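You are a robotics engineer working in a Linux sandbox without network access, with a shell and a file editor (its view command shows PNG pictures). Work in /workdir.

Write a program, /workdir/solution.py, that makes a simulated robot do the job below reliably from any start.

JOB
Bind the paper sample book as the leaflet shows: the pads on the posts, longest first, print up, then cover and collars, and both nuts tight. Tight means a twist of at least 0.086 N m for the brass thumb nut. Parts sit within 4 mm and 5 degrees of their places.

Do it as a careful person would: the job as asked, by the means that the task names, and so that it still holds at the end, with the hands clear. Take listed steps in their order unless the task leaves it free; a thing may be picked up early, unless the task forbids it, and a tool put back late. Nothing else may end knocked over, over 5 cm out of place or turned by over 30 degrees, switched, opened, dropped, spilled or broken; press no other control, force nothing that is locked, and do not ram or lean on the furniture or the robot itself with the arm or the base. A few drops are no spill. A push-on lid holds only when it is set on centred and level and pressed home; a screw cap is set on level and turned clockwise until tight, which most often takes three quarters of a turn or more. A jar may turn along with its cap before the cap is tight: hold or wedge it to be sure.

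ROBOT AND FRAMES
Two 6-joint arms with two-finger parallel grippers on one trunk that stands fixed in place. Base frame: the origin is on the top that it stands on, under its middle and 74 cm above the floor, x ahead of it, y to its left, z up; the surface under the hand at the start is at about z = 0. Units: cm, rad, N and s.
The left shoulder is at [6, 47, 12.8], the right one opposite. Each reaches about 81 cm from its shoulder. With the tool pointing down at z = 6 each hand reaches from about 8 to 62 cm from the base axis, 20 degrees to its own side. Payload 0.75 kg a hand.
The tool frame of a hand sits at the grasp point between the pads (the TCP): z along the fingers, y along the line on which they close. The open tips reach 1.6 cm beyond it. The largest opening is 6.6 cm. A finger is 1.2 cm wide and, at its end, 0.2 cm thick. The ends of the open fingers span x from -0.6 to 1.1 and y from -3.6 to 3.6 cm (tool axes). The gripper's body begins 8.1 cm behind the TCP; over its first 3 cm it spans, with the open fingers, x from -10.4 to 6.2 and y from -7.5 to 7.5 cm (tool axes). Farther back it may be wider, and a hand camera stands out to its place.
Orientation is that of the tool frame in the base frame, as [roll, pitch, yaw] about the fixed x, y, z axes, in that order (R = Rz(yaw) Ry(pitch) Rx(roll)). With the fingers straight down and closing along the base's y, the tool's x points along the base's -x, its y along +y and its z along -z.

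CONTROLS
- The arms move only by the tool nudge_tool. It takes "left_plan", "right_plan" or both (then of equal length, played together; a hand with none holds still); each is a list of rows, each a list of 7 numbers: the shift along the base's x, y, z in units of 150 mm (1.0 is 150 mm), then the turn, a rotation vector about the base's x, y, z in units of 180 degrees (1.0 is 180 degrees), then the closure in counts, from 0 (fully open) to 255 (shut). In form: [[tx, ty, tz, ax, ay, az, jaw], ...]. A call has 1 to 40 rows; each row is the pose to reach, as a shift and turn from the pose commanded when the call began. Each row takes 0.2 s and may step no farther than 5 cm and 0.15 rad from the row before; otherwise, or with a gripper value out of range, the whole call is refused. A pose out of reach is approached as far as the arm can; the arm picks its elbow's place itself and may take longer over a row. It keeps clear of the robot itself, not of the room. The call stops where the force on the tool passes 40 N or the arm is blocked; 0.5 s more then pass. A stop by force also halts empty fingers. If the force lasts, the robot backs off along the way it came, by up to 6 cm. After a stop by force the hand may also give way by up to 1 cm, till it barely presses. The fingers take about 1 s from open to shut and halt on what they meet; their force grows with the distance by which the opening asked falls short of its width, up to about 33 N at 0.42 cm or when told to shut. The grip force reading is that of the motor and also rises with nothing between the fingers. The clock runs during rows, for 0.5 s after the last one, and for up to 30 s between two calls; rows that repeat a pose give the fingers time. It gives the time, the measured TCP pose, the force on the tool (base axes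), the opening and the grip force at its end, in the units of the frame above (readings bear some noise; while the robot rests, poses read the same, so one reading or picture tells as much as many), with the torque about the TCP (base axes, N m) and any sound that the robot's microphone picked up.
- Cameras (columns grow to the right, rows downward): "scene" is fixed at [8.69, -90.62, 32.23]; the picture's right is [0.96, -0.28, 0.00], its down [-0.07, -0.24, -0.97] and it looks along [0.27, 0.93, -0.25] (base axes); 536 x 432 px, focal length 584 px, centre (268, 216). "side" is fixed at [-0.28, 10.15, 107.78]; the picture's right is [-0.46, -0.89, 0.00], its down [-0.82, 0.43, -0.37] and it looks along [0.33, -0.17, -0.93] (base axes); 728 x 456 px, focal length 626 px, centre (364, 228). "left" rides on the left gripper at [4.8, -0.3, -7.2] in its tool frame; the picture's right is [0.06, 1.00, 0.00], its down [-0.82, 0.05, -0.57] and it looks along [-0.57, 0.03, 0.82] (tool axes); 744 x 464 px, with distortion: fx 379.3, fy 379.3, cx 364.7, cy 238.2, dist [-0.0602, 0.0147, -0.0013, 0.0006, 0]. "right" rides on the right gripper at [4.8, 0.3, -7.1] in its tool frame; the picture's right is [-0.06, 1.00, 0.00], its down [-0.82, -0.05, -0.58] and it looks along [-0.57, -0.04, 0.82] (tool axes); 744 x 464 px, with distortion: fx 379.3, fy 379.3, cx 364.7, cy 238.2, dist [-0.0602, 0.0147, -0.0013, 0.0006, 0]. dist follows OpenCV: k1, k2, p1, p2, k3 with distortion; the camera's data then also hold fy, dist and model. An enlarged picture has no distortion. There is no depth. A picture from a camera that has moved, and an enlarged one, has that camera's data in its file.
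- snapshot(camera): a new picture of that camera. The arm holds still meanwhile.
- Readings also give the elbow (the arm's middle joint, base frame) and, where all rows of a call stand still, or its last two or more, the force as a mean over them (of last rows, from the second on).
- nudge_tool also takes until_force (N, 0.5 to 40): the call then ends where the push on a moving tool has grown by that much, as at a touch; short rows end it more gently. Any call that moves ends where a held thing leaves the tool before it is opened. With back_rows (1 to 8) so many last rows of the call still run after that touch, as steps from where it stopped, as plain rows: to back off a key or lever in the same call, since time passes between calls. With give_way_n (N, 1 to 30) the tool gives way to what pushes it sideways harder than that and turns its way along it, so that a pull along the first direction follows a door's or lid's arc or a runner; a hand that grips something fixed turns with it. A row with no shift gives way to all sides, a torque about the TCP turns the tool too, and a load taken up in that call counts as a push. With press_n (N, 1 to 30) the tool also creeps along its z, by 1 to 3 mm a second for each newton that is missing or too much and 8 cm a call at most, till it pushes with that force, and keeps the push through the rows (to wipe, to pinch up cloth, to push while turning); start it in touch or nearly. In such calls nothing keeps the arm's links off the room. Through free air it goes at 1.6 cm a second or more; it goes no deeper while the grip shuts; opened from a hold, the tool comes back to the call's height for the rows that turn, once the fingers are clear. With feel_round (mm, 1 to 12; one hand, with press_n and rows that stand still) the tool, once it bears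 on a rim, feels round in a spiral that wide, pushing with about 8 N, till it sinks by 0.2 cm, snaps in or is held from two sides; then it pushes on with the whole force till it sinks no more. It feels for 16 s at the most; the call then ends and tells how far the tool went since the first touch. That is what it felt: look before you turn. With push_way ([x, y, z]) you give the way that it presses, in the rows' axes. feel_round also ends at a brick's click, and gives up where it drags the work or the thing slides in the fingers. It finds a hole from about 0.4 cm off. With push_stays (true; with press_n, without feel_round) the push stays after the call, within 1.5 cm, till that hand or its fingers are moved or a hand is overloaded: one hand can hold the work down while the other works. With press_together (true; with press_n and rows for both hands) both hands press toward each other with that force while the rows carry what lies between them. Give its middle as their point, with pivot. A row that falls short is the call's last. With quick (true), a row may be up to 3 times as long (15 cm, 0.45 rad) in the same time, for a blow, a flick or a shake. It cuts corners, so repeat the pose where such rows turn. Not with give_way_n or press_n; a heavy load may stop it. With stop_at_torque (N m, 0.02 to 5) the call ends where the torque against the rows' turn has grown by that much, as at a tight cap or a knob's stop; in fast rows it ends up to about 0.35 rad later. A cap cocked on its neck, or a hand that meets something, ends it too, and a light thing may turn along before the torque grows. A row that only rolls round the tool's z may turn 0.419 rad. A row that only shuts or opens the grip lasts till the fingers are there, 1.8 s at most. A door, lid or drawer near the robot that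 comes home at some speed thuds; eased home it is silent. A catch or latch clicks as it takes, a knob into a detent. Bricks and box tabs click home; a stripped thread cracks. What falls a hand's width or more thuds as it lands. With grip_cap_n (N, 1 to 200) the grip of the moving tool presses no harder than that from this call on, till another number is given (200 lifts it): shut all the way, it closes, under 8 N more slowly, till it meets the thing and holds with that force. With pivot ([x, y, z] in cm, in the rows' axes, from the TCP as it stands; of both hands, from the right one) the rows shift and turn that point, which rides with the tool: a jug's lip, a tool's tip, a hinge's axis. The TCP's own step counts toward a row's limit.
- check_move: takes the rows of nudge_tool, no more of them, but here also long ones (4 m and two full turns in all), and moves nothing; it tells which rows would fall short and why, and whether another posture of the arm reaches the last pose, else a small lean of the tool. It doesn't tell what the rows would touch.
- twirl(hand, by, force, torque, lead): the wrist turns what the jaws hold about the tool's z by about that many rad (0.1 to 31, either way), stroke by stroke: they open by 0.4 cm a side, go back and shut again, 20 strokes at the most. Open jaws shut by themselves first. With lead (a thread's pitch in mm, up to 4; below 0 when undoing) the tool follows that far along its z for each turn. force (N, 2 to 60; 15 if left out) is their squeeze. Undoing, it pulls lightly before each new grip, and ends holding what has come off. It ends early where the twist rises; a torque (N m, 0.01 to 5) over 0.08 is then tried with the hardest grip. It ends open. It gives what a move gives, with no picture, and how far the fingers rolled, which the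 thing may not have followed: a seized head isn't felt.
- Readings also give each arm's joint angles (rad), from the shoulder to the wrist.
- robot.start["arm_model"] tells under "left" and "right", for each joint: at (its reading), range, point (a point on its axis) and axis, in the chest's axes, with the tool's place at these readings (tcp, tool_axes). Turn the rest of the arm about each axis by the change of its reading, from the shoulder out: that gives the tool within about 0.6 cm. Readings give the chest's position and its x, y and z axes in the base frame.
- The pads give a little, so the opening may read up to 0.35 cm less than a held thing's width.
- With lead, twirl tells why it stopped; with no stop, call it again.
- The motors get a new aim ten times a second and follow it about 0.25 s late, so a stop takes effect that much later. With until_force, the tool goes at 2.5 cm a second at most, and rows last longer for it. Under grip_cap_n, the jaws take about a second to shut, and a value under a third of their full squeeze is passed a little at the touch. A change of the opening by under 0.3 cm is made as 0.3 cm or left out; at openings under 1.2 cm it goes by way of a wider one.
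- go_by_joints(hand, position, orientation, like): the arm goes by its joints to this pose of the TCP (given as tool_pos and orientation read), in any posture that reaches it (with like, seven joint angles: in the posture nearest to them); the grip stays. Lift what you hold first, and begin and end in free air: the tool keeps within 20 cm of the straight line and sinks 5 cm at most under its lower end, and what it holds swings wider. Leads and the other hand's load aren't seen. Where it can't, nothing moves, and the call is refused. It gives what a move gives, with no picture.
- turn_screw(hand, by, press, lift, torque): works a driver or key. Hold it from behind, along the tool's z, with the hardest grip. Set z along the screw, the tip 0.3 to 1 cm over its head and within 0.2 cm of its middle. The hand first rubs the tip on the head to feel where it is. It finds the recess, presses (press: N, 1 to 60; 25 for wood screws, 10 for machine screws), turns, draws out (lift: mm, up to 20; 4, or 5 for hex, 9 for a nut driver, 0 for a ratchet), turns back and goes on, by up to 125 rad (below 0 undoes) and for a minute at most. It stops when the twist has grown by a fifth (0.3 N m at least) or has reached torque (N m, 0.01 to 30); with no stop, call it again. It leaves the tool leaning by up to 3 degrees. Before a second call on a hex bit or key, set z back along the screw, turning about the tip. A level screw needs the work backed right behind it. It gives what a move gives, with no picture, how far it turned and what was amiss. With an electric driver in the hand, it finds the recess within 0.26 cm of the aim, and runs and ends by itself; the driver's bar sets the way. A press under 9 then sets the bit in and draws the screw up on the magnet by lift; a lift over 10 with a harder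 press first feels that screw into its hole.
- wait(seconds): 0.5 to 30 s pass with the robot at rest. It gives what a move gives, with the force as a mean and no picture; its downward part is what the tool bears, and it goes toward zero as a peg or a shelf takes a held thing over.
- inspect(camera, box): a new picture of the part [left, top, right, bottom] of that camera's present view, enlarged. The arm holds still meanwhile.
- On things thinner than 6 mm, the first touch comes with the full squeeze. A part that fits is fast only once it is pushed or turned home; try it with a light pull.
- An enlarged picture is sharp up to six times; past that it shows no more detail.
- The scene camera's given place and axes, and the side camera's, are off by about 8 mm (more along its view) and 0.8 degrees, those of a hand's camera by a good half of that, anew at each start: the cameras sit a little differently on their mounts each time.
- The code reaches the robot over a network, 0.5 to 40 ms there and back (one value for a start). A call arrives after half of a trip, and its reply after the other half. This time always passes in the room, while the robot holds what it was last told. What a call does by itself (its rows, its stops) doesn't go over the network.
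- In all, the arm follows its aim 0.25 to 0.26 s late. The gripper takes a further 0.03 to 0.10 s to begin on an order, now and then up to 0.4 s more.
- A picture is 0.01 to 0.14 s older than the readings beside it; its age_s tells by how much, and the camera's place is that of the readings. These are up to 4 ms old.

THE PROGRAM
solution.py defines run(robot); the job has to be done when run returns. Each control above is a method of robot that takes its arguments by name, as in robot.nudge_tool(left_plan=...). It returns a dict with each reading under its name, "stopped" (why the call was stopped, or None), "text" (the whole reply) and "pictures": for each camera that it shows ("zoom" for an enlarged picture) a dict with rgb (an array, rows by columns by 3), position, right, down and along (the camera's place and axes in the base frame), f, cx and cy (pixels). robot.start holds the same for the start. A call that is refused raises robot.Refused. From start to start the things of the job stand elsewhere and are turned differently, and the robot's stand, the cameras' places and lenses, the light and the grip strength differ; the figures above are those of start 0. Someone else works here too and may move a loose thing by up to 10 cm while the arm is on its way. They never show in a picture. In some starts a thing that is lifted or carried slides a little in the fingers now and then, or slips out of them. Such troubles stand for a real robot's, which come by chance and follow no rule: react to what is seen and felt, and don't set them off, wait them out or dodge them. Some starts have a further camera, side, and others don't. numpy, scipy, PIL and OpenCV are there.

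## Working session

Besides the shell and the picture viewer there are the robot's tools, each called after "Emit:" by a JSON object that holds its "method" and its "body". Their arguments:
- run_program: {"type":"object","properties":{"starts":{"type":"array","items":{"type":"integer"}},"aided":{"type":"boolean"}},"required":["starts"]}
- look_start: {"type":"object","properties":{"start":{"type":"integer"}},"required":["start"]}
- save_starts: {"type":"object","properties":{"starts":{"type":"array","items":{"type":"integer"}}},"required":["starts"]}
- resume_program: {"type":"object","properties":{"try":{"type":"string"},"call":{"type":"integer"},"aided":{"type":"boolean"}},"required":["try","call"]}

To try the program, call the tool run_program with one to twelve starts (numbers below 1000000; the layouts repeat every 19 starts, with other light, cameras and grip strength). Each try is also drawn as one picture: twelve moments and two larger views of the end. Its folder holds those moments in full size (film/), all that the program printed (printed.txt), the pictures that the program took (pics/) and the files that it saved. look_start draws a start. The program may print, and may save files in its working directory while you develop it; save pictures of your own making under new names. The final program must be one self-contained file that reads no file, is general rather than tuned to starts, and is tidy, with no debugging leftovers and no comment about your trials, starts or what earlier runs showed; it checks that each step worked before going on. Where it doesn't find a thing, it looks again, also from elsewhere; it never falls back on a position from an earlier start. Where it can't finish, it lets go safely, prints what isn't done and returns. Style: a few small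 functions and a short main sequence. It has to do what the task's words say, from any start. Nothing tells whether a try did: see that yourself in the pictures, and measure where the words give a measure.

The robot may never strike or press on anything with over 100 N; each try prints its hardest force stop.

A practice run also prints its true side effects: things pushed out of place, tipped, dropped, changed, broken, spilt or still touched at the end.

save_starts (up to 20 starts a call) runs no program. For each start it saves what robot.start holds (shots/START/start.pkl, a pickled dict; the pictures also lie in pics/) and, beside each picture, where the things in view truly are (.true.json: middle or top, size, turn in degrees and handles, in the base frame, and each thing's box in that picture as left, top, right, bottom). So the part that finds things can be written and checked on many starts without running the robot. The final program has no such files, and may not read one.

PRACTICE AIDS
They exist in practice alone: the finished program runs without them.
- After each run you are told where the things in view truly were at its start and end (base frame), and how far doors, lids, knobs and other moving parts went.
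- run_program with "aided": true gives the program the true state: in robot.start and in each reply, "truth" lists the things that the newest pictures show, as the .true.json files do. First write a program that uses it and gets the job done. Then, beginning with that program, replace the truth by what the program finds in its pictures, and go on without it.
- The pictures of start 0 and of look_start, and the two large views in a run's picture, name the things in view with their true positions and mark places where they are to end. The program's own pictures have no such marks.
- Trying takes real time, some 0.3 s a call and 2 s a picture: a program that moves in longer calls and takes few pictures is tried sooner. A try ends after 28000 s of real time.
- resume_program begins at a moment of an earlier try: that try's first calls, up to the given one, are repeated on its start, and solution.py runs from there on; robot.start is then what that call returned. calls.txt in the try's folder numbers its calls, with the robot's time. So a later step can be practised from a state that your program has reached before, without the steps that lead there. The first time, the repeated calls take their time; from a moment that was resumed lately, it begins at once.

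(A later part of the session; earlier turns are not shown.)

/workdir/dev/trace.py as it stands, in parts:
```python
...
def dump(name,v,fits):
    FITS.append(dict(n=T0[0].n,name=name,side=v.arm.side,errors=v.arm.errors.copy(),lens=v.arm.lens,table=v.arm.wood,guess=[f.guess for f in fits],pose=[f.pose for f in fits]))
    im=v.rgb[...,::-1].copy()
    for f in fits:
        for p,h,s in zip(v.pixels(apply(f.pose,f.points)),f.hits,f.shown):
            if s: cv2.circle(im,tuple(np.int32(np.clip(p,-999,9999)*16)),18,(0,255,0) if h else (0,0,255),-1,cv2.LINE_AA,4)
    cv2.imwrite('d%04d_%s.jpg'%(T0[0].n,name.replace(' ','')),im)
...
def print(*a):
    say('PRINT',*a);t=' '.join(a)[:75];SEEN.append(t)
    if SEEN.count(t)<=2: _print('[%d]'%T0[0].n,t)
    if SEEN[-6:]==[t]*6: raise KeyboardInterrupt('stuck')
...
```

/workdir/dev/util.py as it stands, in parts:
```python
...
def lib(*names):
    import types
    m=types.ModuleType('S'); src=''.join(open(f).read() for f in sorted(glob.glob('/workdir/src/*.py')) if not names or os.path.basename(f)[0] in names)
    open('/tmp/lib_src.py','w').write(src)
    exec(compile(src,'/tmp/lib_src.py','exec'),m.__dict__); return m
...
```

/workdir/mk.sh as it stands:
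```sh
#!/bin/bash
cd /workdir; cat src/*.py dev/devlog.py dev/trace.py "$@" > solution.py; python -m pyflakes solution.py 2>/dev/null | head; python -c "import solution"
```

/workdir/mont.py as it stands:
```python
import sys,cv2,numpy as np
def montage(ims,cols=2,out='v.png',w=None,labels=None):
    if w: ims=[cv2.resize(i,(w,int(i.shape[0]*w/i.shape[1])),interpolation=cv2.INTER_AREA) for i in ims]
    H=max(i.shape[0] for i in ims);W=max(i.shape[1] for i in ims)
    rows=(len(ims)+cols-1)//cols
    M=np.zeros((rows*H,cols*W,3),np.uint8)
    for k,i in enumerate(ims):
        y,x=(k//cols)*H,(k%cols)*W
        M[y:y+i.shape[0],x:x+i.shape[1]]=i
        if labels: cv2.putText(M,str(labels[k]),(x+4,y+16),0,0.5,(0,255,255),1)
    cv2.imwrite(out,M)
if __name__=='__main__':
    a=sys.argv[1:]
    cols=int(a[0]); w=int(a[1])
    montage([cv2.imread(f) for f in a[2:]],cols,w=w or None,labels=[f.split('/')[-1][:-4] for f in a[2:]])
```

View /workdir/v.png

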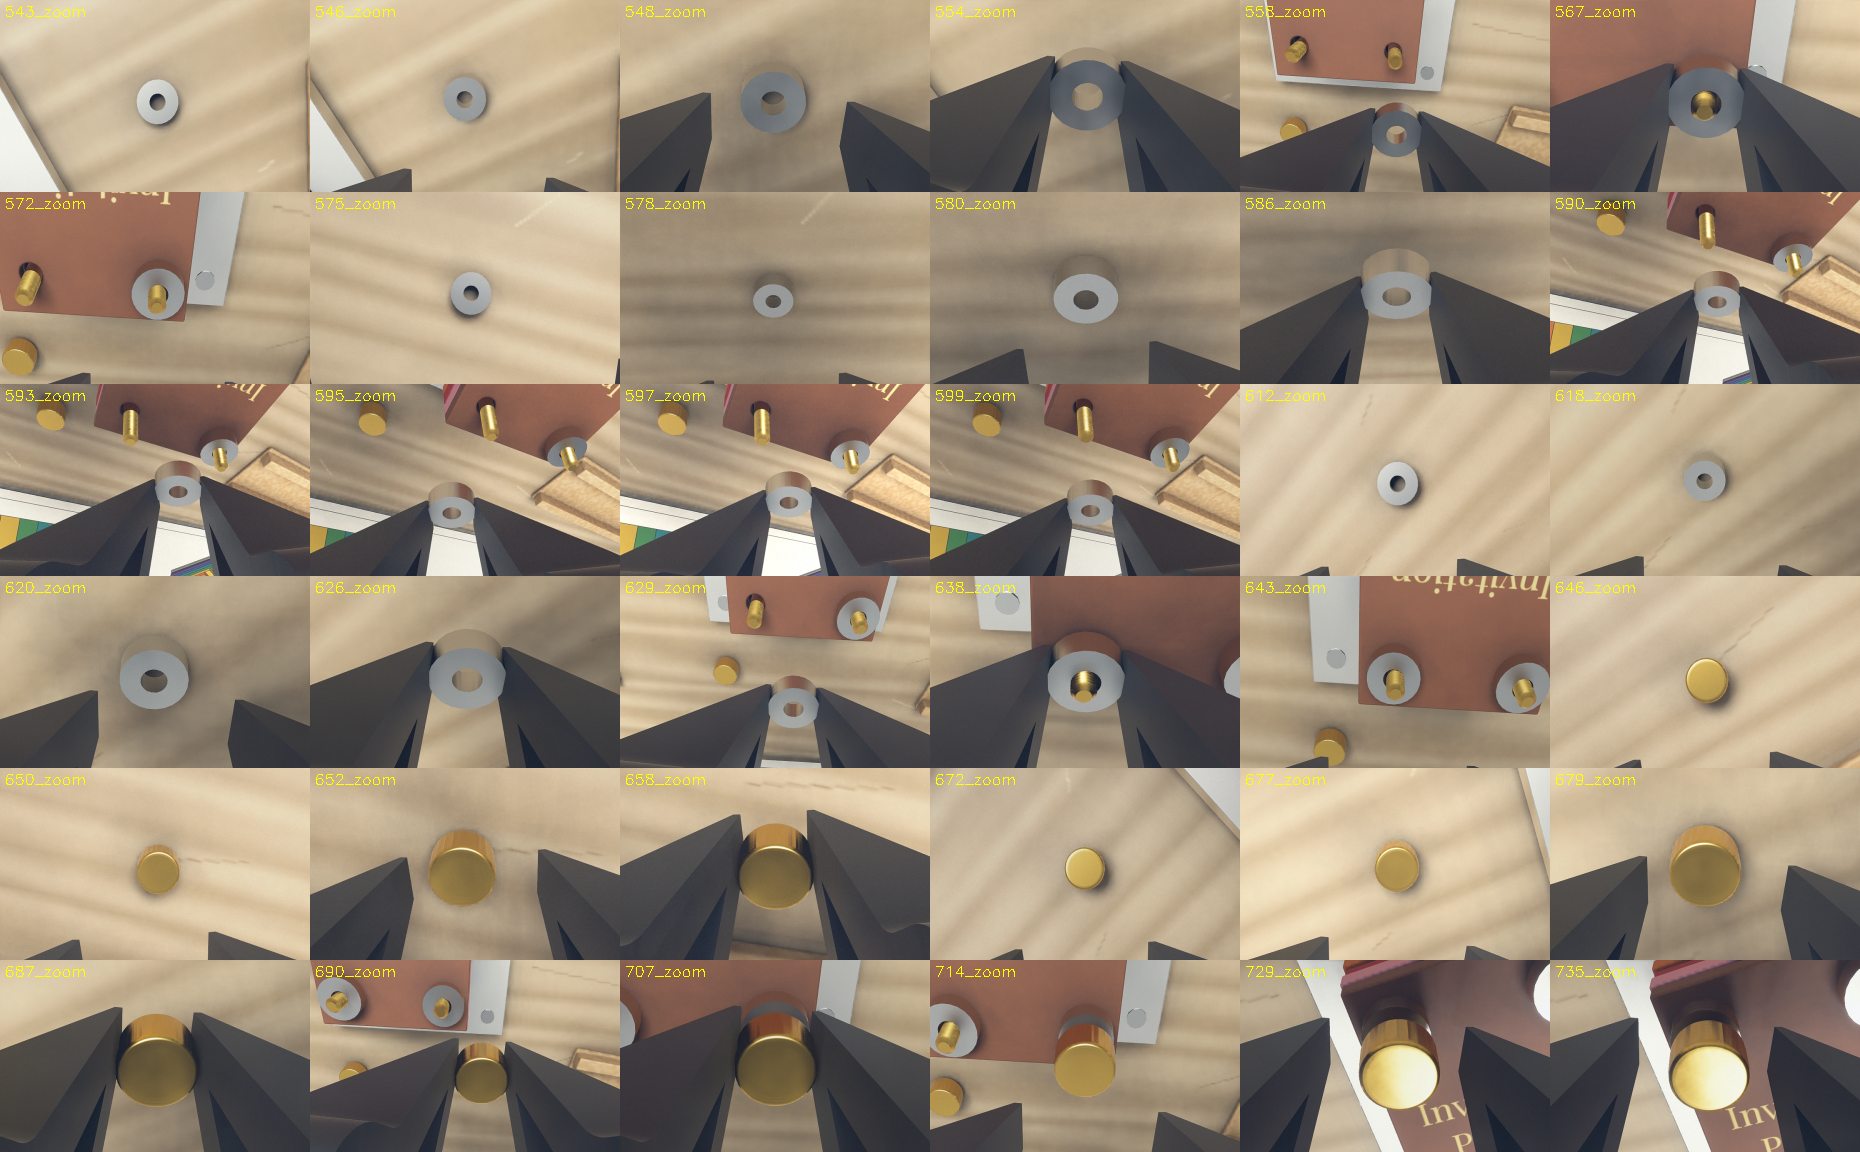

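```bash
cd /workdir && python - <<'E'
import re,glob,ast
t=''.join(open(f).read() for f in sorted(glob.glob('src/*.py')))
u=re.sub(r'\n+(# -{20,})',r'\n\n\n\1',t)
assert ast.dump(ast.parse(t))==ast.dump(ast.parse(u))
open('solution.py','w').write(u)
names=[n.name for n in ast.walk(ast.parse(u)) if isinstance(n,(ast.FunctionDef,ast.ClassDef))]
print([n for n in names if len(re.findall(r'\b'+n+r'\b',u))<2])
print([n for n in set(re.findall(r'\b[A-Z][A-Z_]+\b',u)) if len(re.findall(r'\b'+n+r'\b',u))<2])
E
python -c "import solution" && awk 'length>120' solution.py | wc -l; grep -c -E "open\(|pickle|truth|imwrite" solution.py; cp solution.py final_v12.py; md5sum solution.py
```

```text
['run']
['BORDER_REPLICATE', 'INTER_LINEAR', 'RETR_EXTERNAL', 'MORPH_CLOSE', 'CHAIN_APPROX_NONE']
0
0
8eda5b0336e0e206d8ca80e34a4b5cfb  solution.py
```

Emit:
{"method": "run_program", "body": {"starts": [199,200,201,202,203,204,205,206,208,213,216,226]}}

```text
start 199: the program ran to its end; ended at 1620 s after 878 calls; force stops 0; side effects: none; picture: runs/047_start199/film.png
truly, at the start (base frame, cm): black sample pad middle [24.9, -29.6, 1.7], turned -97.0 degrees; purple sample pad middle [24.8, 48.0, 1.7], turned -88.0 degrees; blue sample pad middle [25.5, 30.8, 1.7], turned -88.0 degrees; teal sample pad middle [26.9, -12.5, 1.7], turned -97.0 degrees; green sample pad middle [25.2, 39.4, 1.7], turned -88.0 degrees; yellow sample pad middle [27.9, -4.0, 1.7], turned -97.0 degrees; orange sample pad middle [25.9, -21.1, 1.7], turned -97.0 degrees; red sample pad middle [25.8, 22.3, 1.7], turned -88.0 degrees; pink sample pad middle [45.9, 35.6, 1.7], turned -102.0 degrees; leather cover middle [44.2, 27.2, 1.7], turned -102.0 degrees; steel collar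 middle [38.1, -31.3, 0.3], turned 58.0 degrees; steel collar middle [48.5, 7.7, 0.3], turned -34.0 degrees; brass thumb nut middle [43.0, -25.5, 0.6], turned -162.0 degrees; brass thumb nut middle [32.9, 3.3, 0.6], turned 54.0 degrees; back board middle [31.3, 10.0, 4.4], turned -90.0 degrees; ribbed rest middle [26.4, -16.8, 0.7], turned -97.0 degrees
truly, at the end (base frame, cm): black sample pad middle [31.7, 10.1, 1.3], turned -90.0 degrees; purple sample pad middle [32.4, 10.1, 1.9], turned -90.0 degrees; blue sample pad middle [33.2, 10.0, 2.5], turned -90.0 degrees; teal sample pad middle [33.9, 10.0, 3.1], turned -90.0 degrees; green sample pad middle [34.7, 10.0, 3.7], turned -90.0 degrees; yellow sample pad middle [35.4, 10.0, 4.3], turned -90.0 degrees; orange sample pad middle [36.2, 10.0, 4.9], turned -90.0 degrees; red sample pad middle [37.0, 10.0, 5.5], turned -90.0 degrees; pink sample pad middle [37.7, 10.1, 6.1], turned -91.0 degrees; leather cover middle [38.5, 10.1, 6.6], turned -91.0 degrees; steel collar middle [40.6, 8.2, 7.2], turned 85.0 degrees; steel collar middle [40.5, 11.8, 7.2], turned 7.0 degrees; brass thumb nut middle [40.5, 8.1, 8.1], turned -171.0 degrees; brass thumb nut middle [40.5, 11.7, 8.1], turned -75.0 degrees; ribbed rest middle [25.4, 35.1, 0.7], turned -88.0 degrees; ribbed rest middle [45.0, 31.4, 0.7], turned -102.0 degrees
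purple pad: stopped in row 6 (left hand): the held thing left the tool; the commanded pose is now the measured one
purple pad: it has turned in the fingers
teal pad: stopped in row 19 (right hand): the held thing left the tool; the commanded pose is now the measured one
The book is bound.

start 200: the program ran to its end; ended at 1513 s after 824 calls; force stops 0; side effects: none; picture: runs/047_start200/film.png
truly, at the start (base frame, cm): black sample pad middle [29.7, -47.5, 1.7], turned -92.0 degrees; purple sample pad middle [25.6, 38.4, 1.7], turned -85.0 degrees; blue sample pad middle [27.1, 21.3, 1.7], turned -85.0 degrees; teal sample pad middle [30.3, -30.3, 1.7], turned -92.0 degrees; green sample pad middle [26.3, 29.8, 1.7], turned -85.0 degrees; yellow sample pad middle [30.6, -21.7, 1.7], turned -92.0 degrees; orange sample pad middle [30.0, -38.9, 1.7], turned -92.0 degrees; red sample pad middle [27.8, 12.7, 1.7], turned -85.0 degrees; pink sample pad middle [47.5, 23.7, 1.7], turned -106.0 degrees; leather cover middle [45.2, 15.4, 1.7], turned -106.0 degrees; steel collar middle [48.2, -1.9, 0.3], turned 160.0 degrees; steel collar middle [38.5, 8.2, 0.3], turned -104.0 degrees; brass thumb nut middle [50.4, -10.3, 0.6], turned -175.0 degrees; brass thumb nut middle [23.7, -12.4, 0.6], turned -66.0 degrees; ribbed rest middle [30.2, -34.6, 0.7], turned -92.0 degrees; reply card pack middle [67.0, 40.0, 4.5], turned -83.0 degrees
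truly, at the end (base frame, cm): black sample pad middle [31.7, -5.0, 1.3], turned -90.0 degrees; purple sample pad middle [32.4, -5.0, 1.9], turned -90.0 degrees; blue sample pad middle [33.1, -5.1, 2.5], turned -90.0 degrees; teal sample pad middle [34.0, -4.9, 3.1], turned -91.0 degrees; green sample pad middle [34.7, -4.9, 3.7], turned -91.0 degrees; yellow sample pad middle [35.4, -4.9, 4.3], turned -91.0 degrees; orange sample pad middle [36.2, -4.9, 4.9], turned -91.0 degrees; red sample pad middle [37.0, -5.0, 5.5], turned -90.0 degrees; pink sample pad middle [37.7, -5.0, 6.1], turned -91.0 degrees; leather cover middle [38.5, -4.9, 6.6], turned -91.0 degrees; steel collar middle [40.5, -3.3, 7.1], turned -145.0 degrees; steel collar middle [40.5, -6.8, 7.1], turned -163.0 degrees; brass thumb nut middle [40.5, -3.2, 8.0], turned 68.0 degrees; brass thumb nut middle [40.5, -6.8, 8.0], turned 149.0 degrees; ribbed rest middle [30.2, -34.5, 0.7], turned -92.0 degrees; ribbed rest middle [26.7, 25.5, 0.7], turned -85.0 degrees
collar: it is not where it was seen
The book is bound.

start 201: the program ran to its end; ended at 1424 s after 795 calls; force stops 0; side effects: none; picture: runs/047_start201/film.png
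truly, at the start (base frame, cm): black sample pad middle [26.8, -29.0, 1.7], turned -104.0 degrees; purple sample pad middle [28.7, 50.6, 1.7], turned -86.0 degrees; blue sample pad middle [30.0, 33.4, 1.7], turned -86.0 degrees; teal sample pad middle [31.0, -12.3, 1.7], turned -104.0 degrees; green sample pad middle [29.4, 42.0, 1.7], turned -86.0 degrees; yellow sample pad middle [33.2, -4.0, 1.7], turned -104.0 degrees; orange sample pad middle [28.9, -20.6, 1.7], turned -104.0 degrees; red sample pad middle [30.7, 24.8, 1.7], turned -86.0 degrees; pink sample pad middle [46.9, 32.3, 1.7], turned -74.0 degrees; leather cover middle [49.2, 24.1, 1.7], turned -74.0 degrees; steel collar middle [46.4, -30.0, 0.3], turned -79.0 degrees; steel collar middle [51.9, -17.5, 0.3], turned 12.0 degrees; brass thumb nut middle [41.8, -23.5, 0.6], turned -178.0 degrees; brass thumb nut middle [47.5, 5.5, 0.6], turned -68.0 degrees; back board middle [31.3, 10.0, 4.4], turned -90.0 degrees; card stock pack middle [66.0, -35.0, 6.3], turned -87.0 degrees
truly, at the end (base frame, cm): black sample pad middle [31.7, 10.0, 1.3], turned -90.0 degrees; purple sample pad middle [32.4, 9.9, 1.9], turned -90.0 degrees; blue sample pad middle [33.2, 9.9, 2.5], turned -90.0 degrees; teal sample pad middle [33.9, 9.9, 3.1], turned -90.0 degrees; green sample pad middle [34.7, 10.0, 3.7], turned -90.0 degrees; yellow sample pad middle [35.5, 10.0, 4.3], turned -90.0 degrees; orange sample pad middle [36.2, 9.9, 4.9], turned -89.0 degrees; red sample pad middle [37.0, 10.0, 5.5], turned -89.0 degrees; pink sample pad middle [37.7, 10.0, 6.1], turned -89.0 degrees; leather cover middle [38.4, 10.0, 6.6], turned -91.0 degrees; steel collar middle [40.5, 8.2, 7.1], turned -43.0 degrees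; steel collar middle [40.5, 11.8, 7.1], turned 66.0 degrees; brass thumb nut middle [40.5, 11.8, 8.0], turned 164.0 degrees; brass thumb nut middle [40.5, 8.2, 8.0], turned -170.0 degrees; ribbed rest middle [29.7, 37.7, 0.7], turned -86.0 degrees; ribbed rest middle [48.1, 28.2, 0.7], turned -74.0 degrees
The book is bound.

start 202: the program ran to its end; ended at 1695 s after 945 calls; force stops 0; side effects: none; picture: runs/047_start202/film.png
truly, at the start (base frame, cm): black sample pad middle [24.6, -27.1, 1.7], turned -104.0 degrees; purple sample pad middle [33.3, 50.2, 1.7], turned -104.0 degrees; blue sample pad middle [29.2, 33.5, 1.7], turned -104.0 degrees; teal sample pad middle [28.8, -10.4, 1.7], turned -104.0 degrees; green sample pad middle [31.3, 41.9, 1.7], turned -104.0 degrees; yellow sample pad middle [30.9, -2.1, 1.7], turned -104.0 degrees; orange sample pad middle [26.7, -18.7, 1.7], turned -104.0 degrees; red sample pad middle [27.1, 25.2, 1.7], turned -104.0 degrees; pink sample pad middle [44.9, 36.8, 1.7], turned -95.0 degrees; leather cover middle [44.1, 28.2, 1.7], turned -95.0 degrees; steel collar middle [48.7, -30.1, 0.3], turned -28.0 degrees; steel collar middle [46.1, 1.7, 0.3], turned 104.0 degrees; brass thumb nut middle [51.9, -25.4, 0.6], turned 143.0 degrees; brass thumb nut middle [47.7, 9.9, 0.6], turned -141.0 degrees; back board middle [31.3, 10.0, 4.4], turned -90.0 degrees; ribbed rest middle [27.8, -14.6, 0.7], turned -104.0 degrees
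truly, at the end (base frame, cm): black sample pad middle [31.7, 10.0, 1.3], turned -90.0 degrees; purple sample pad middle [32.5, 10.0, 1.9], turned -90.0 degrees; blue sample pad middle [33.3, 10.1, 2.5], turned -90.0 degrees; teal sample pad middle [34.0, 9.9, 3.1], turned -90.0 degrees; green sample pad middle [34.7, 10.0, 3.7], turned -90.0 degrees; yellow sample pad middle [35.5, 10.0, 4.3], turned -91.0 degrees; orange sample pad middle [36.2, 10.0, 4.9], turned -91.0 degrees; red sample pad middle [37.0, 10.0, 5.5], turned -91.0 degrees; pink sample pad middle [37.7, 10.1, 6.1], turned -90.0 degrees; leather cover middle [38.4, 10.0, 6.6], turned -91.0 degrees; steel collar middle [40.5, 8.3, 7.1], turned 3.0 degrees; steel collar middle [40.5, 11.8, 7.1], turned -44.0 degrees; brass thumb nut middle [40.5, 11.8, 8.0], turned 82.0 degrees; brass thumb nut middle [40.5, 8.2, 8.0], turned 170.0 degrees; ribbed rest middle [30.2, 37.7, 0.7], turned -104.0 degrees; ribbed rest middle [44.5, 32.5, 0.7], turned -95.0 degrees
orange pad: stopped in row 7 (right hand): the held thing left the tool; the commanded pose is now the measured one
orange pad: stopped in row 6 (right hand): the held thing left the tool; the commanded pose is now the measured one
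collar: it is not where it was seen
The book is bound.

start 203: the program ran to its end; ended at 1500 s after 838 calls; force stops 0; side effects: none; picture: runs/047_start203/film.png
truly, at the start (base frame, cm): black sample pad middle [17.9, -29.0, 1.7], turned -102.0 degrees; purple sample pad middle [25.0, 48.9, 1.7], turned -104.0 degrees; blue sample pad middle [20.9, 32.2, 1.7], turned -104.0 degrees; teal sample pad middle [21.4, -12.2, 1.7], turned -102.0 degrees; green sample pad middle [22.9, 40.5, 1.7], turned -104.0 degrees; yellow sample pad middle [23.2, -3.8, 1.7], turned -102.0 degrees; orange sample pad middle [19.7, -20.6, 1.7], turned -102.0 degrees; red sample pad middle [18.9, 23.8, 1.7], turned -104.0 degrees; pink sample pad middle [47.5, 38.8, 1.7], turned -110.0 degrees; leather cover middle [44.5, 30.7, 1.7], turned -110.0 degrees; steel collar middle [45.4, 20.6, 0.3], turned 37.0 degrees; steel collar middle [55.1, -24.0, 0.3], turned -133.0 degrees; brass thumb nut middle [36.8, -23.1, 0.6], turned -117.0 degrees; brass thumb nut middle [33.9, -17.3, 0.6], turned -140.0 degrees; back board middle [31.3, 10.0, 4.4], turned -90.0 degrees; peg board middle [47.0, -12.0, 0.7], turned -90.0 degrees
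truly, at the end (base frame, cm): black sample pad middle [31.7, 10.0, 1.3], turned -90.0 degrees; purple sample pad middle [32.4, 10.2, 1.9], turned -90.0 degrees; blue sample pad middle [33.2, 10.2, 2.5], turned -91.0 degrees; teal sample pad middle [34.0, 10.3, 3.1], turned -91.0 degrees; green sample pad middle [34.7, 10.2, 3.7], turned -91.0 degrees; yellow sample pad middle [35.4, 10.1, 4.3], turned -90.0 degrees; orange sample pad middle [36.2, 10.1, 4.9], turned -90.0 degrees; red sample pad middle [36.9, 10.1, 5.5], turned -90.0 degrees; pink sample pad middle [37.7, 10.1, 6.1], turned -91.0 degrees; leather cover middle [38.4, 10.2, 6.6], turned -91.0 degrees; steel collar middle [40.5, 11.9, 7.1], turned 64.0 degrees; steel collar middle [40.5, 8.3, 7.1], turned -130.0 degrees; brass thumb nut middle [40.5, 8.2, 8.0], turned -135.0 degrees; brass thumb nut middle [40.5, 11.8, 8.0], turned -161.0 degrees; ribbed rest middle [21.9, 36.4, 0.7], turned -104.0 degrees; ribbed rest middle [46.0, 34.7, 0.7], turned -110.0 degrees
purple pad: it has turned in the fingers
red pad: stopped in row 4 (left hand): the held thing left the tool; the commanded pose is now the measured one
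The book is bound.

start 204: the program ran to its end; ended at 1500 s after 820 calls; force stops 0; side effects: none; picture: runs/047_start204/film.png
truly, at the start (base frame, cm): black sample pad middle [27.5, -39.7, 1.7], turned -96.0 degrees; purple sample pad middle [23.9, 36.8, 1.7], turned -72.0 degrees; blue sample pad middle [29.1, 20.4, 1.7], turned -72.0 degrees; teal sample pad middle [29.4, -22.6, 1.7], turned -96.0 degrees; green sample pad middle [26.5, 28.6, 1.7], turned -72.0 degrees; yellow sample pad middle [30.3, -14.1, 1.7], turned -96.0 degrees; orange sample pad middle [28.4, -31.2, 1.7], turned -96.0 degrees; red sample pad middle [31.7, 12.2, 1.7], turned -72.0 degrees; pink sample pad middle [44.7, 20.7, 1.7], turned -95.0 degrees; leather cover middle [43.9, 12.1, 1.7], turned -95.0 degrees; steel collar middle [43.1, -8.8, 0.3], turned 44.0 degrees; steel collar middle [52.1, 6.3, 0.3], turned 34.0 degrees; brass thumb nut middle [27.3, -7.4, 0.6], turned -165.0 degrees; brass thumb nut middle [35.0, -6.6, 0.6], turned 114.0 degrees; back board middle [31.3, 0.0, 4.4], turned -90.0 degrees; ribbed rest middle [44.3, 16.4, 0.7], turned -95.0 degrees
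truly, at the end (base frame, cm): black sample pad middle [31.7, 0.0, 1.3], turned -90.0 degrees; purple sample pad middle [32.5, -0.1, 1.9], turned -89.0 degrees; blue sample pad middle [33.2, -0.1, 2.5], turned -89.0 degrees; teal sample pad middle [34.0, -0.1, 3.1], turned -89.0 degrees; green sample pad middle [34.7, 0.0, 3.7], turned -90.0 degrees; yellow sample pad middle [35.4, -0.1, 4.3], turned -89.0 degrees; orange sample pad middle [36.2, 0.0, 4.9], turned -90.0 degrees; red sample pad middle [37.0, 0.0, 5.5], turned -90.0 degrees; pink sample pad middle [37.8, 0.0, 6.1], turned -90.0 degrees; leather cover middle [38.5, 0.0, 6.6], turned -91.0 degrees; steel collar middle [40.5, -1.9, 7.1], turned 12.0 degrees; steel collar middle [40.5, 1.8, 7.1], turned 43.0 degrees; brass thumb nut middle [40.5, 1.8, 8.0], turned 18.0 degrees; brass thumb nut middle [40.5, -1.8, 8.0], turned -35.0 degrees; ribbed rest middle [29.1, -26.8, 0.7], turned -96.0 degrees; ribbed rest middle [27.8, 24.5, 0.7], turned -72.0 degrees
The book is bound.

start 205: the program ran to its end; ended at 1468 s after 800 calls; force stops 0; side effects: none; picture: runs/047_start205/film.png
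truly, at the start (base frame, cm): black sample pad middle [29.9, -42.5, 1.7], turned -98.0 degrees; purple sample pad middle [25.8, 37.8, 1.7], turned -109.0 degrees; blue sample pad middle [20.1, 21.5, 1.7], turned -109.0 degrees; teal sample pad middle [32.3, -25.5, 1.7], turned -98.0 degrees; green sample pad middle [23.0, 29.7, 1.7], turned -109.0 degrees; yellow sample pad middle [33.5, -16.9, 1.7], turned -98.0 degrees; orange sample pad middle [31.1, -34.0, 1.7], turned -98.0 degrees; red sample pad middle [17.3, 13.4, 1.7], turned -109.0 degrees; pink sample pad middle [41.7, 24.8, 1.7], turned -97.0 degrees; leather cover middle [40.6, 16.3, 1.7], turned -97.0 degrees; steel collar middle [53.5, -36.6, 0.3], turned -66.0 degrees; steel collar middle [48.4, 0.6, 0.3], turned 144.0 degrees; brass thumb nut middle [40.0, -32.4, 0.6], turned 32.0 degrees; brass thumb nut middle [20.5, -28.6, 0.6], turned 115.0 degrees; reply card pack middle [67.0, 45.0, 4.5], turned -83.0 degrees; ribbed rest middle [41.1, 20.6, 0.7], turned -97.0 degrees
truly, at the end (base frame, cm): black sample pad middle [31.7, 0.1, 1.3], turned -90.0 degrees; purple sample pad middle [32.4, 0.0, 1.9], turned -90.0 degrees; blue sample pad middle [33.1, -0.2, 2.5], turned -89.0 degrees; teal sample pad middle [33.9, -0.1, 3.1], turned -89.0 degrees; green sample pad middle [34.6, 0.0, 3.7], turned -90.0 degrees; yellow sample pad middle [35.4, -0.1, 4.3], turned -89.0 degrees; orange sample pad middle [36.1, 0.0, 4.9], turned -89.0 degrees; red sample pad middle [36.9, 0.0, 5.5], turned -90.0 degrees; pink sample pad middle [37.7, 0.0, 6.1], turned -89.0 degrees; leather cover middle [38.5, 0.0, 6.6], turned -90.0 degrees; steel collar middle [40.5, 1.9, 7.1], turned -165.0 degrees; brass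 thumb nut middle [40.5, 1.8, 8.0], turned 36.0 degrees; brass thumb nut middle [40.5, -1.8, 8.1], turned 57.0 degrees; ribbed rest middle [31.7, -29.7, 0.7], turned -98.0 degrees; ribbed rest middle [21.6, 25.6, 0.7], turned -109.0 degrees; ribbed rest middle [41.1, 20.6, 0.7], turned -97.0 degrees
teal pad: stopped in row 6 (right hand): the held thing left the tool; the commanded pose is now the measured one
teal pad: stopped in row 6 (right hand): the held thing left the tool; the commanded pose is now the measured one
The book is bound.

start 206: the program ran to its end; ended at 1388 s after 781 calls; force stops 0; side effects: none; picture: runs/047_start206/film.png
truly, at the start (base frame, cm): black sample pad middle [24.6, -32.5, 1.7], turned -98.0 degrees; purple sample pad middle [23.8, 48.0, 1.7], turned -102.0 degrees; blue sample pad middle [20.3, 31.2, 1.7], turned -102.0 degrees; teal sample pad middle [26.9, -15.5, 1.7], turned -98.0 degrees; green sample pad middle [22.0, 39.6, 1.7], turned -102.0 degrees; yellow sample pad middle [28.1, -7.0, 1.7], turned -98.0 degrees; orange sample pad middle [25.8, -24.0, 1.7], turned -98.0 degrees; red sample pad middle [18.6, 22.8, 1.7], turned -102.0 degrees; pink sample pad middle [43.3, 40.5, 1.7], turned -52.0 degrees; leather cover middle [48.6, 33.6, 1.7], turned -52.0 degrees; steel collar middle [29.0, 0.7, 0.3], turned 0.0 degrees; steel collar middle [36.2, 19.3, 0.3], turned 177.0 degrees; brass thumb nut middle [32.6, 21.0, 0.6], turned -113.0 degrees; brass thumb nut middle [49.1, 11.4, 0.6], turned 179.0 degrees; ribbed rest middle [26.3, -19.8, 0.7], turned -98.0 degrees; back board middle [31.3, 10.0, 4.4], turned -90.0 degrees
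truly, at the end (base frame, cm): black sample pad middle [31.7, 10.0, 1.3], turned -90.0 degrees; purple sample pad middle [32.4, 9.9, 1.9], turned -90.0 degrees; blue sample pad middle [33.2, 9.9, 2.5], turned -90.0 degrees; teal sample pad middle [33.9, 10.0, 3.1], turned -90.0 degrees; green sample pad middle [34.7, 10.0, 3.7], turned -90.0 degrees; yellow sample pad middle [35.4, 10.1, 4.3], turned -91.0 degrees; orange sample pad middle [36.2, 10.1, 4.9], turned -90.0 degrees; red sample pad middle [37.0, 10.1, 5.5], turned -91.0 degrees; pink sample pad middle [37.7, 10.1, 6.1], turned -91.0 degrees; leather cover middle [38.4, 10.1, 6.6], turned -91.0 degrees; steel collar middle [40.5, 11.8, 7.1], turned 17.0 degrees; steel collar middle [40.5, 8.2, 7.1], turned -156.0 degrees; brass thumb nut middle [40.5, 11.8, 8.0], turned -158.0 degrees; brass thumb nut middle [40.5, 8.2, 8.0], turned -81.0 degrees; ribbed rest middle [21.2, 35.4, 0.7], turned -102.0 degrees; ribbed rest middle [46.0, 37.0, 0.7], turned -52.0 degrees
purple pad: it has turned in the fingers
green pad: it has turned in the fingers
The book is bound.

start 208: the program ran to its end; ended at 1711 s after 942 calls; force stops 0; side effects: none; picture: runs/047_start208/film.png
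truly, at the start (base frame, cm): black sample pad middle [32.8, -53.6, 1.7], turned -91.0 degrees; purple sample pad middle [18.2, 30.3, 1.7], turned -88.0 degrees; blue sample pad middle [18.9, 13.1, 1.7], turned -88.0 degrees; teal sample pad middle [33.0, -36.4, 1.7], turned -91.0 degrees; green sample pad middle [18.5, 21.7, 1.7], turned -88.0 degrees; yellow sample pad middle [33.1, -27.8, 1.7], turned -91.0 degrees; orange sample pad middle [32.9, -45.0, 1.7], turned -91.0 degrees; red sample pad middle [19.2, 4.5, 1.7], turned -88.0 degrees; pink sample pad middle [44.0, 22.4, 1.7], turned -61.0 degrees; leather cover middle [48.1, 14.8, 1.7], turned -61.0 degrees; steel collar middle [52.5, -21.8, 0.3], turned 114.0 degrees; steel collar middle [49.4, 1.0, 0.3], turned -153.0 degrees; brass thumb nut middle [34.9, 6.0, 0.6], turned 164.0 degrees; brass thumb nut middle [16.1, -37.6, 0.6], turned 24.0 degrees; reply card pack middle [67.0, 35.0, 4.5], turned -83.0 degrees; ribbed rest middle [33.0, -40.7, 0.7], turned -91.0 degrees
truly, at the end (base frame, cm): black sample pad middle [31.7, -10.0, 1.3], turned -90.0 degrees; purple sample pad middle [32.4, -9.8, 1.9], turned -91.0 degrees; blue sample pad middle [33.2, -9.8, 2.5], turned -91.0 degrees; teal sample pad middle [33.9, -9.9, 3.1], turned -91.0 degrees; green sample pad middle [34.7, -9.9, 3.7], turned -91.0 degrees; yellow sample pad middle [35.4, -9.9, 4.3], turned -91.0 degrees; orange sample pad middle [36.2, -9.9, 4.9], turned -92.0 degrees; red sample pad middle [36.9, -10.0, 5.5], turned -92.0 degrees; pink sample pad middle [37.7, -10.0, 6.1], turned -90.0 degrees; leather cover middle [38.5, -10.0, 6.6], turned -91.0 degrees; steel collar middle [40.5, -11.8, 7.1], turned 108.0 degrees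; steel collar middle [40.5, -8.2, 7.1], turned 153.0 degrees; brass thumb nut middle [40.5, -11.8, 8.0], turned 69.0 degrees; brass thumb nut middle [40.5, -8.2, 8.0], turned -99.0 degrees; ribbed rest middle [33.0, -40.7, 0.7], turned -91.0 degrees; peg board middle [47.0, -32.0, 0.7], turned -90.0 degrees
black pad: stopped in row 10 (right hand): the held thing left the tool; the commanded pose is now the measured one
green pad: it is not where it was seen
The book is bound.

start 213: the program ran to its end; ended at 1374 s after 753 calls; force stops 0; side effects: none; picture: runs/047_start213/film.png
truly, at the start (base frame, cm): black sample pad middle [30.4, -48.9, 1.7], turned -93.0 degrees; purple sample pad middle [24.5, 30.8, 1.7], turned -81.0 degrees; blue sample pad middle [27.3, 13.8, 1.7], turned -81.0 degrees; teal sample pad middle [31.3, -31.7, 1.7], turned -93.0 degrees; green sample pad middle [25.9, 22.3, 1.7], turned -81.0 degrees; yellow sample pad middle [31.7, -23.1, 1.7], turned -93.0 degrees; orange sample pad middle [30.8, -40.3, 1.7], turned -93.0 degrees; red sample pad middle [28.7, 5.4, 1.7], turned -81.0 degrees; pink sample pad middle [47.5, 22.4, 1.7], turned -126.0 degrees; leather cover middle [42.4, 15.5, 1.7], turned -126.0 degrees; steel collar middle [50.5, -53.9, 0.3], turned -6.0 degrees; steel collar middle [43.7, -1.2, 0.3], turned -132.0 degrees; brass thumb nut middle [21.2, -22.5, 0.6], turned 53.0 degrees; brass thumb nut middle [40.5, -38.4, 0.6], turned -167.0 degrees; back board middle [31.3, -10.0, 4.4], turned -90.0 degrees; ribbed rest middle [31.1, -36.0, 0.7], turned -93.0 degrees
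truly, at the end (base frame, cm): black sample pad middle [31.7, -10.0, 1.3], turned -90.0 degrees; purple sample pad middle [32.5, -9.9, 1.9], turned -91.0 degrees; blue sample pad middle [33.2, -9.8, 2.5], turned -92.0 degrees; teal sample pad middle [34.0, -10.0, 3.1], turned -90.0 degrees; green sample pad middle [34.8, -10.0, 3.7], turned -90.0 degrees; yellow sample pad middle [35.5, -10.1, 4.3], turned -90.0 degrees; orange sample pad middle [36.2, -10.1, 4.9], turned -90.0 degrees; red sample pad middle [37.0, -10.1, 5.5], turned -90.0 degrees; pink sample pad middle [37.8, -10.0, 6.1], turned -90.0 degrees; leather cover middle [38.5, -10.0, 6.6], turned -90.0 degrees; steel collar middle [40.6, -8.2, 7.1], turned -11.0 degrees; steel collar middle [40.6, -11.8, 7.2], turned -161.0 degrees; brass thumb nut middle [40.5, -11.8, 8.0], turned -22.0 degrees; brass thumb nut middle [40.5, -8.2, 8.0], turned 108.0 degrees; ribbed rest middle [31.1, -36.0, 0.7], turned -93.0 degrees; peg board middle [47.0, -32.0, 0.7], turned -90.0 degrees
The book is bound.

start 216: the program ran to its end; ended at 1558 s after 841 calls; force stops 0; side effects: none; picture: runs/047_start216/film.png
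truly, at the start (base frame, cm): black sample pad middle [28.2, -51.5, 1.7], turned -98.0 degrees; purple sample pad middle [15.2, 29.8, 1.7], turned -76.0 degrees; blue sample pad middle [19.2, 13.1, 1.7], turned -76.0 degrees; teal sample pad middle [30.5, -34.5, 1.7], turned -98.0 degrees; green sample pad middle [17.2, 21.5, 1.7], turned -76.0 degrees; yellow sample pad middle [31.7, -26.0, 1.7], turned -98.0 degrees; orange sample pad middle [29.4, -43.0, 1.7], turned -98.0 degrees; red sample pad middle [21.2, 4.8, 1.7], turned -76.0 degrees; pink sample pad middle [44.9, 16.8, 1.7], turned -107.0 degrees; leather cover middle [42.3, 8.6, 1.7], turned -107.0 degrees; steel collar middle [21.1, -25.4, 0.3], turned -178.0 degrees; steel collar middle [52.8, -28.6, 0.3], turned 144.0 degrees; brass thumb nut middle [41.3, -26.2, 0.6], turned -142.0 degrees; brass thumb nut middle [51.8, -23.4, 0.6], turned -60.0 degrees; ribbed rest middle [29.9, -38.8, 0.7], turned -98.0 degrees; peg board middle [47.0, -32.0, 0.7], turned -90.0 degrees
truly, at the end (base frame, cm): black sample pad middle [31.7, -10.0, 1.3], turned -90.0 degrees; purple sample pad middle [32.5, -9.9, 1.9], turned -90.0 degrees; blue sample pad middle [33.2, -10.0, 2.5], turned -90.0 degrees; teal sample pad middle [33.9, -10.0, 3.1], turned -90.0 degrees; green sample pad middle [34.7, -10.1, 3.7], turned -90.0 degrees; yellow sample pad middle [35.4, -10.1, 4.3], turned -90.0 degrees; orange sample pad middle [36.2, -10.0, 4.9], turned -90.0 degrees; red sample pad middle [37.0, -10.0, 5.5], turned -90.0 degrees; pink sample pad middle [37.7, -10.0, 6.1], turned -91.0 degrees; leather cover middle [38.5, -10.0, 6.6], turned -91.0 degrees; steel collar middle [40.6, -11.8, 7.1], turned 152.0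 degrees; steel collar middle [40.6, -8.2, 7.1], turned 94.0 degrees; brass thumb nut middle [40.5, -11.8, 8.0], turned 158.0 degrees; brass thumb nut middle [40.5, -8.2, 8.0], turned 119.0 degrees; ribbed rest middle [30.0, -38.8, 0.7], turned -98.0 degrees; peg board middle [47.0, -32.0, 0.7], turned -90.0 degrees
pink pad: it is not where it was seen
The book is bound.

start 226: the program ran to its end; ended at 1794 s after 980 calls; force stops 0; side effects: none; picture: runs/047_start226/film.png
truly, at the start (base frame, cm): black sample pad middle [30.8, -51.5, 1.7], turned -93.0 degrees; purple sample pad middle [23.1, 32.0, 1.7], turned -93.0 degrees; blue sample pad middle [22.1, 14.8, 1.7], turned -93.0 degrees; teal sample pad middle [31.6, -34.3, 1.7], turned -93.0 degrees; green sample pad middle [22.6, 23.4, 1.7], turned -93.0 degrees; yellow sample pad middle [32.0, -25.7, 1.7], turned -93.0 degrees; orange sample pad middle [31.2, -42.9, 1.7], turned -93.0 degrees; red sample pad middle [21.6, 6.2, 1.7], turned -93.0 degrees; pink sample pad middle [37.5, 21.3, 1.7], turned -71.0 degrees; leather cover middle [40.2, 13.1, 1.7], turned -71.0 degrees; steel collar middle [26.7, -1.7, 0.3], turned -157.0 degrees; steel collar middle [51.0, -9.2, 0.3], turned -11.0 degrees; brass thumb nut middle [52.2, 1.2, 0.6], turned -108.0 degrees; brass thumb nut middle [17.5, -20.2, 0.6], turned -106.0 degrees; ribbed rest middle [31.4, -38.6, 0.7], turned -93.0 degrees; peg board middle [47.0, -32.0, 0.7], turned -90.0 degrees
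truly, at the end (base frame, cm): black sample pad middle [31.7, -10.0, 1.3], turned -90.0 degrees; purple sample pad middle [32.4, -9.9, 1.9], turned -91.0 degrees; blue sample pad middle [33.1, -9.9, 2.5], turned -91.0 degrees; teal sample pad middle [33.9, -9.9, 3.1], turned -92.0 degrees; green sample pad middle [34.7, -9.9, 3.7], turned -92.0 degrees; yellow sample pad middle [35.4, -10.0, 4.3], turned -90.0 degrees; orange sample pad middle [36.1, -10.0, 4.9], turned -91.0 degrees; red sample pad middle [36.9, -10.0, 5.5], turned -91.0 degrees; pink sample pad middle [37.7, -10.0, 6.1], turned -91.0 degrees; leather cover middle [38.5, -10.0, 6.6], turned -91.0 degrees; steel collar middle [40.5, -11.8, 7.1], turned 139.0 degrees; steel collar middle [40.5, -8.2, 7.1], turned -26.0 degrees; brass thumb nut middle [40.5, -8.2, 8.0], turned 155.0 degrees; brass thumb nut middle [40.5, -11.8, 8.0], turned 165.0 degrees; ribbed rest middle [31.5, -38.6, 0.7], turned -93.0 degrees; peg board middle [47.0, -32.0, 0.7], turned -90.0 degrees
green pad: stopped in row 6 (left hand): the held thing left the tool; the commanded pose is now the measured one
green pad: stopped in row 4 (left hand): the held thing left the tool; the commanded pose is now the measured one
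orange pad: stopped in row 6 (right hand): the held thing left the tool; the commanded pose is now the measured one
The book is bound.
```

```bash
cd /workdir && R=runs/047_start205; python mont.py 6 310 $(ls $R/pics/*_zoom.png | tail -30); cat runs/04[67]_*/printed.txt | sed -E 's/^[a-z ]+: //; s/stopped in row [0-9]+ \([a-z]+ hand\): //; s/;.*//' | sort | uniq -c; grep -l "left the tool" runs/04[67]_*/printed.txt | wc -l; cmp solution.py runs/047_start205/solution.py && echo same
```

```text
     24 The book is bound.
      1 it cannot be lined up with the posts
      4 it has turned in the fingers
      7 it is not where it was seen
     15 the held thing left the tool
9
same
```

View /workdir/v.png

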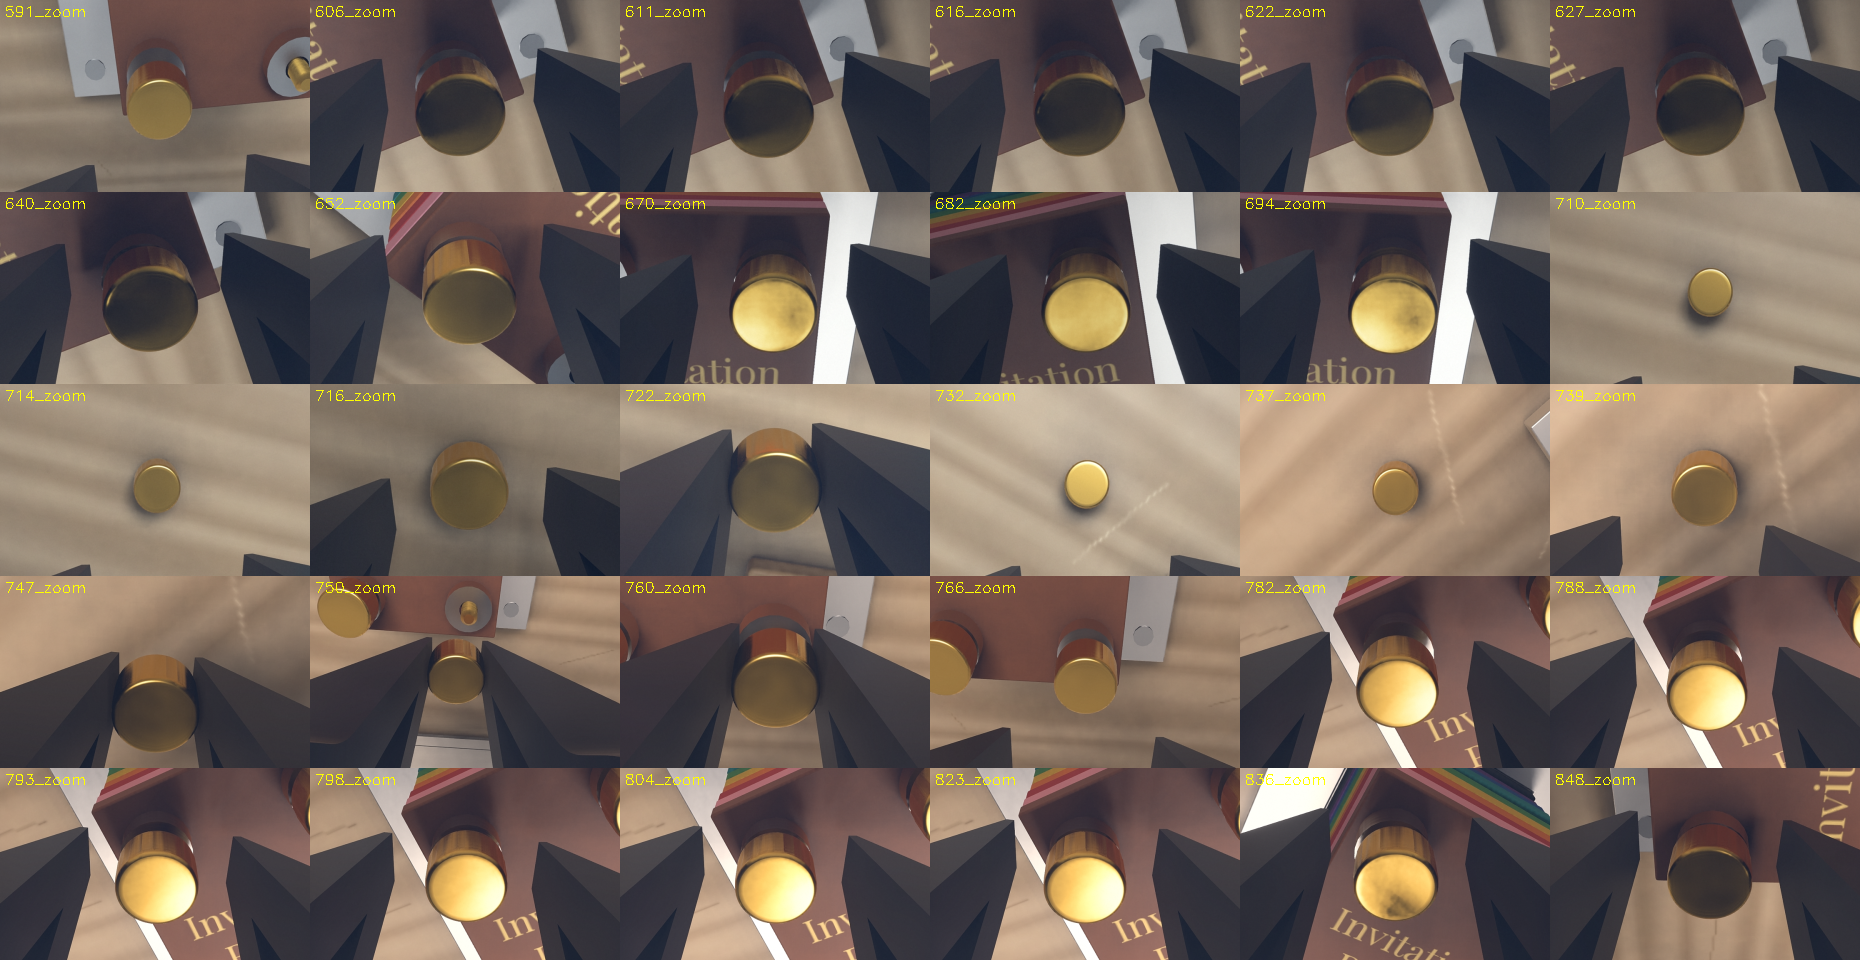

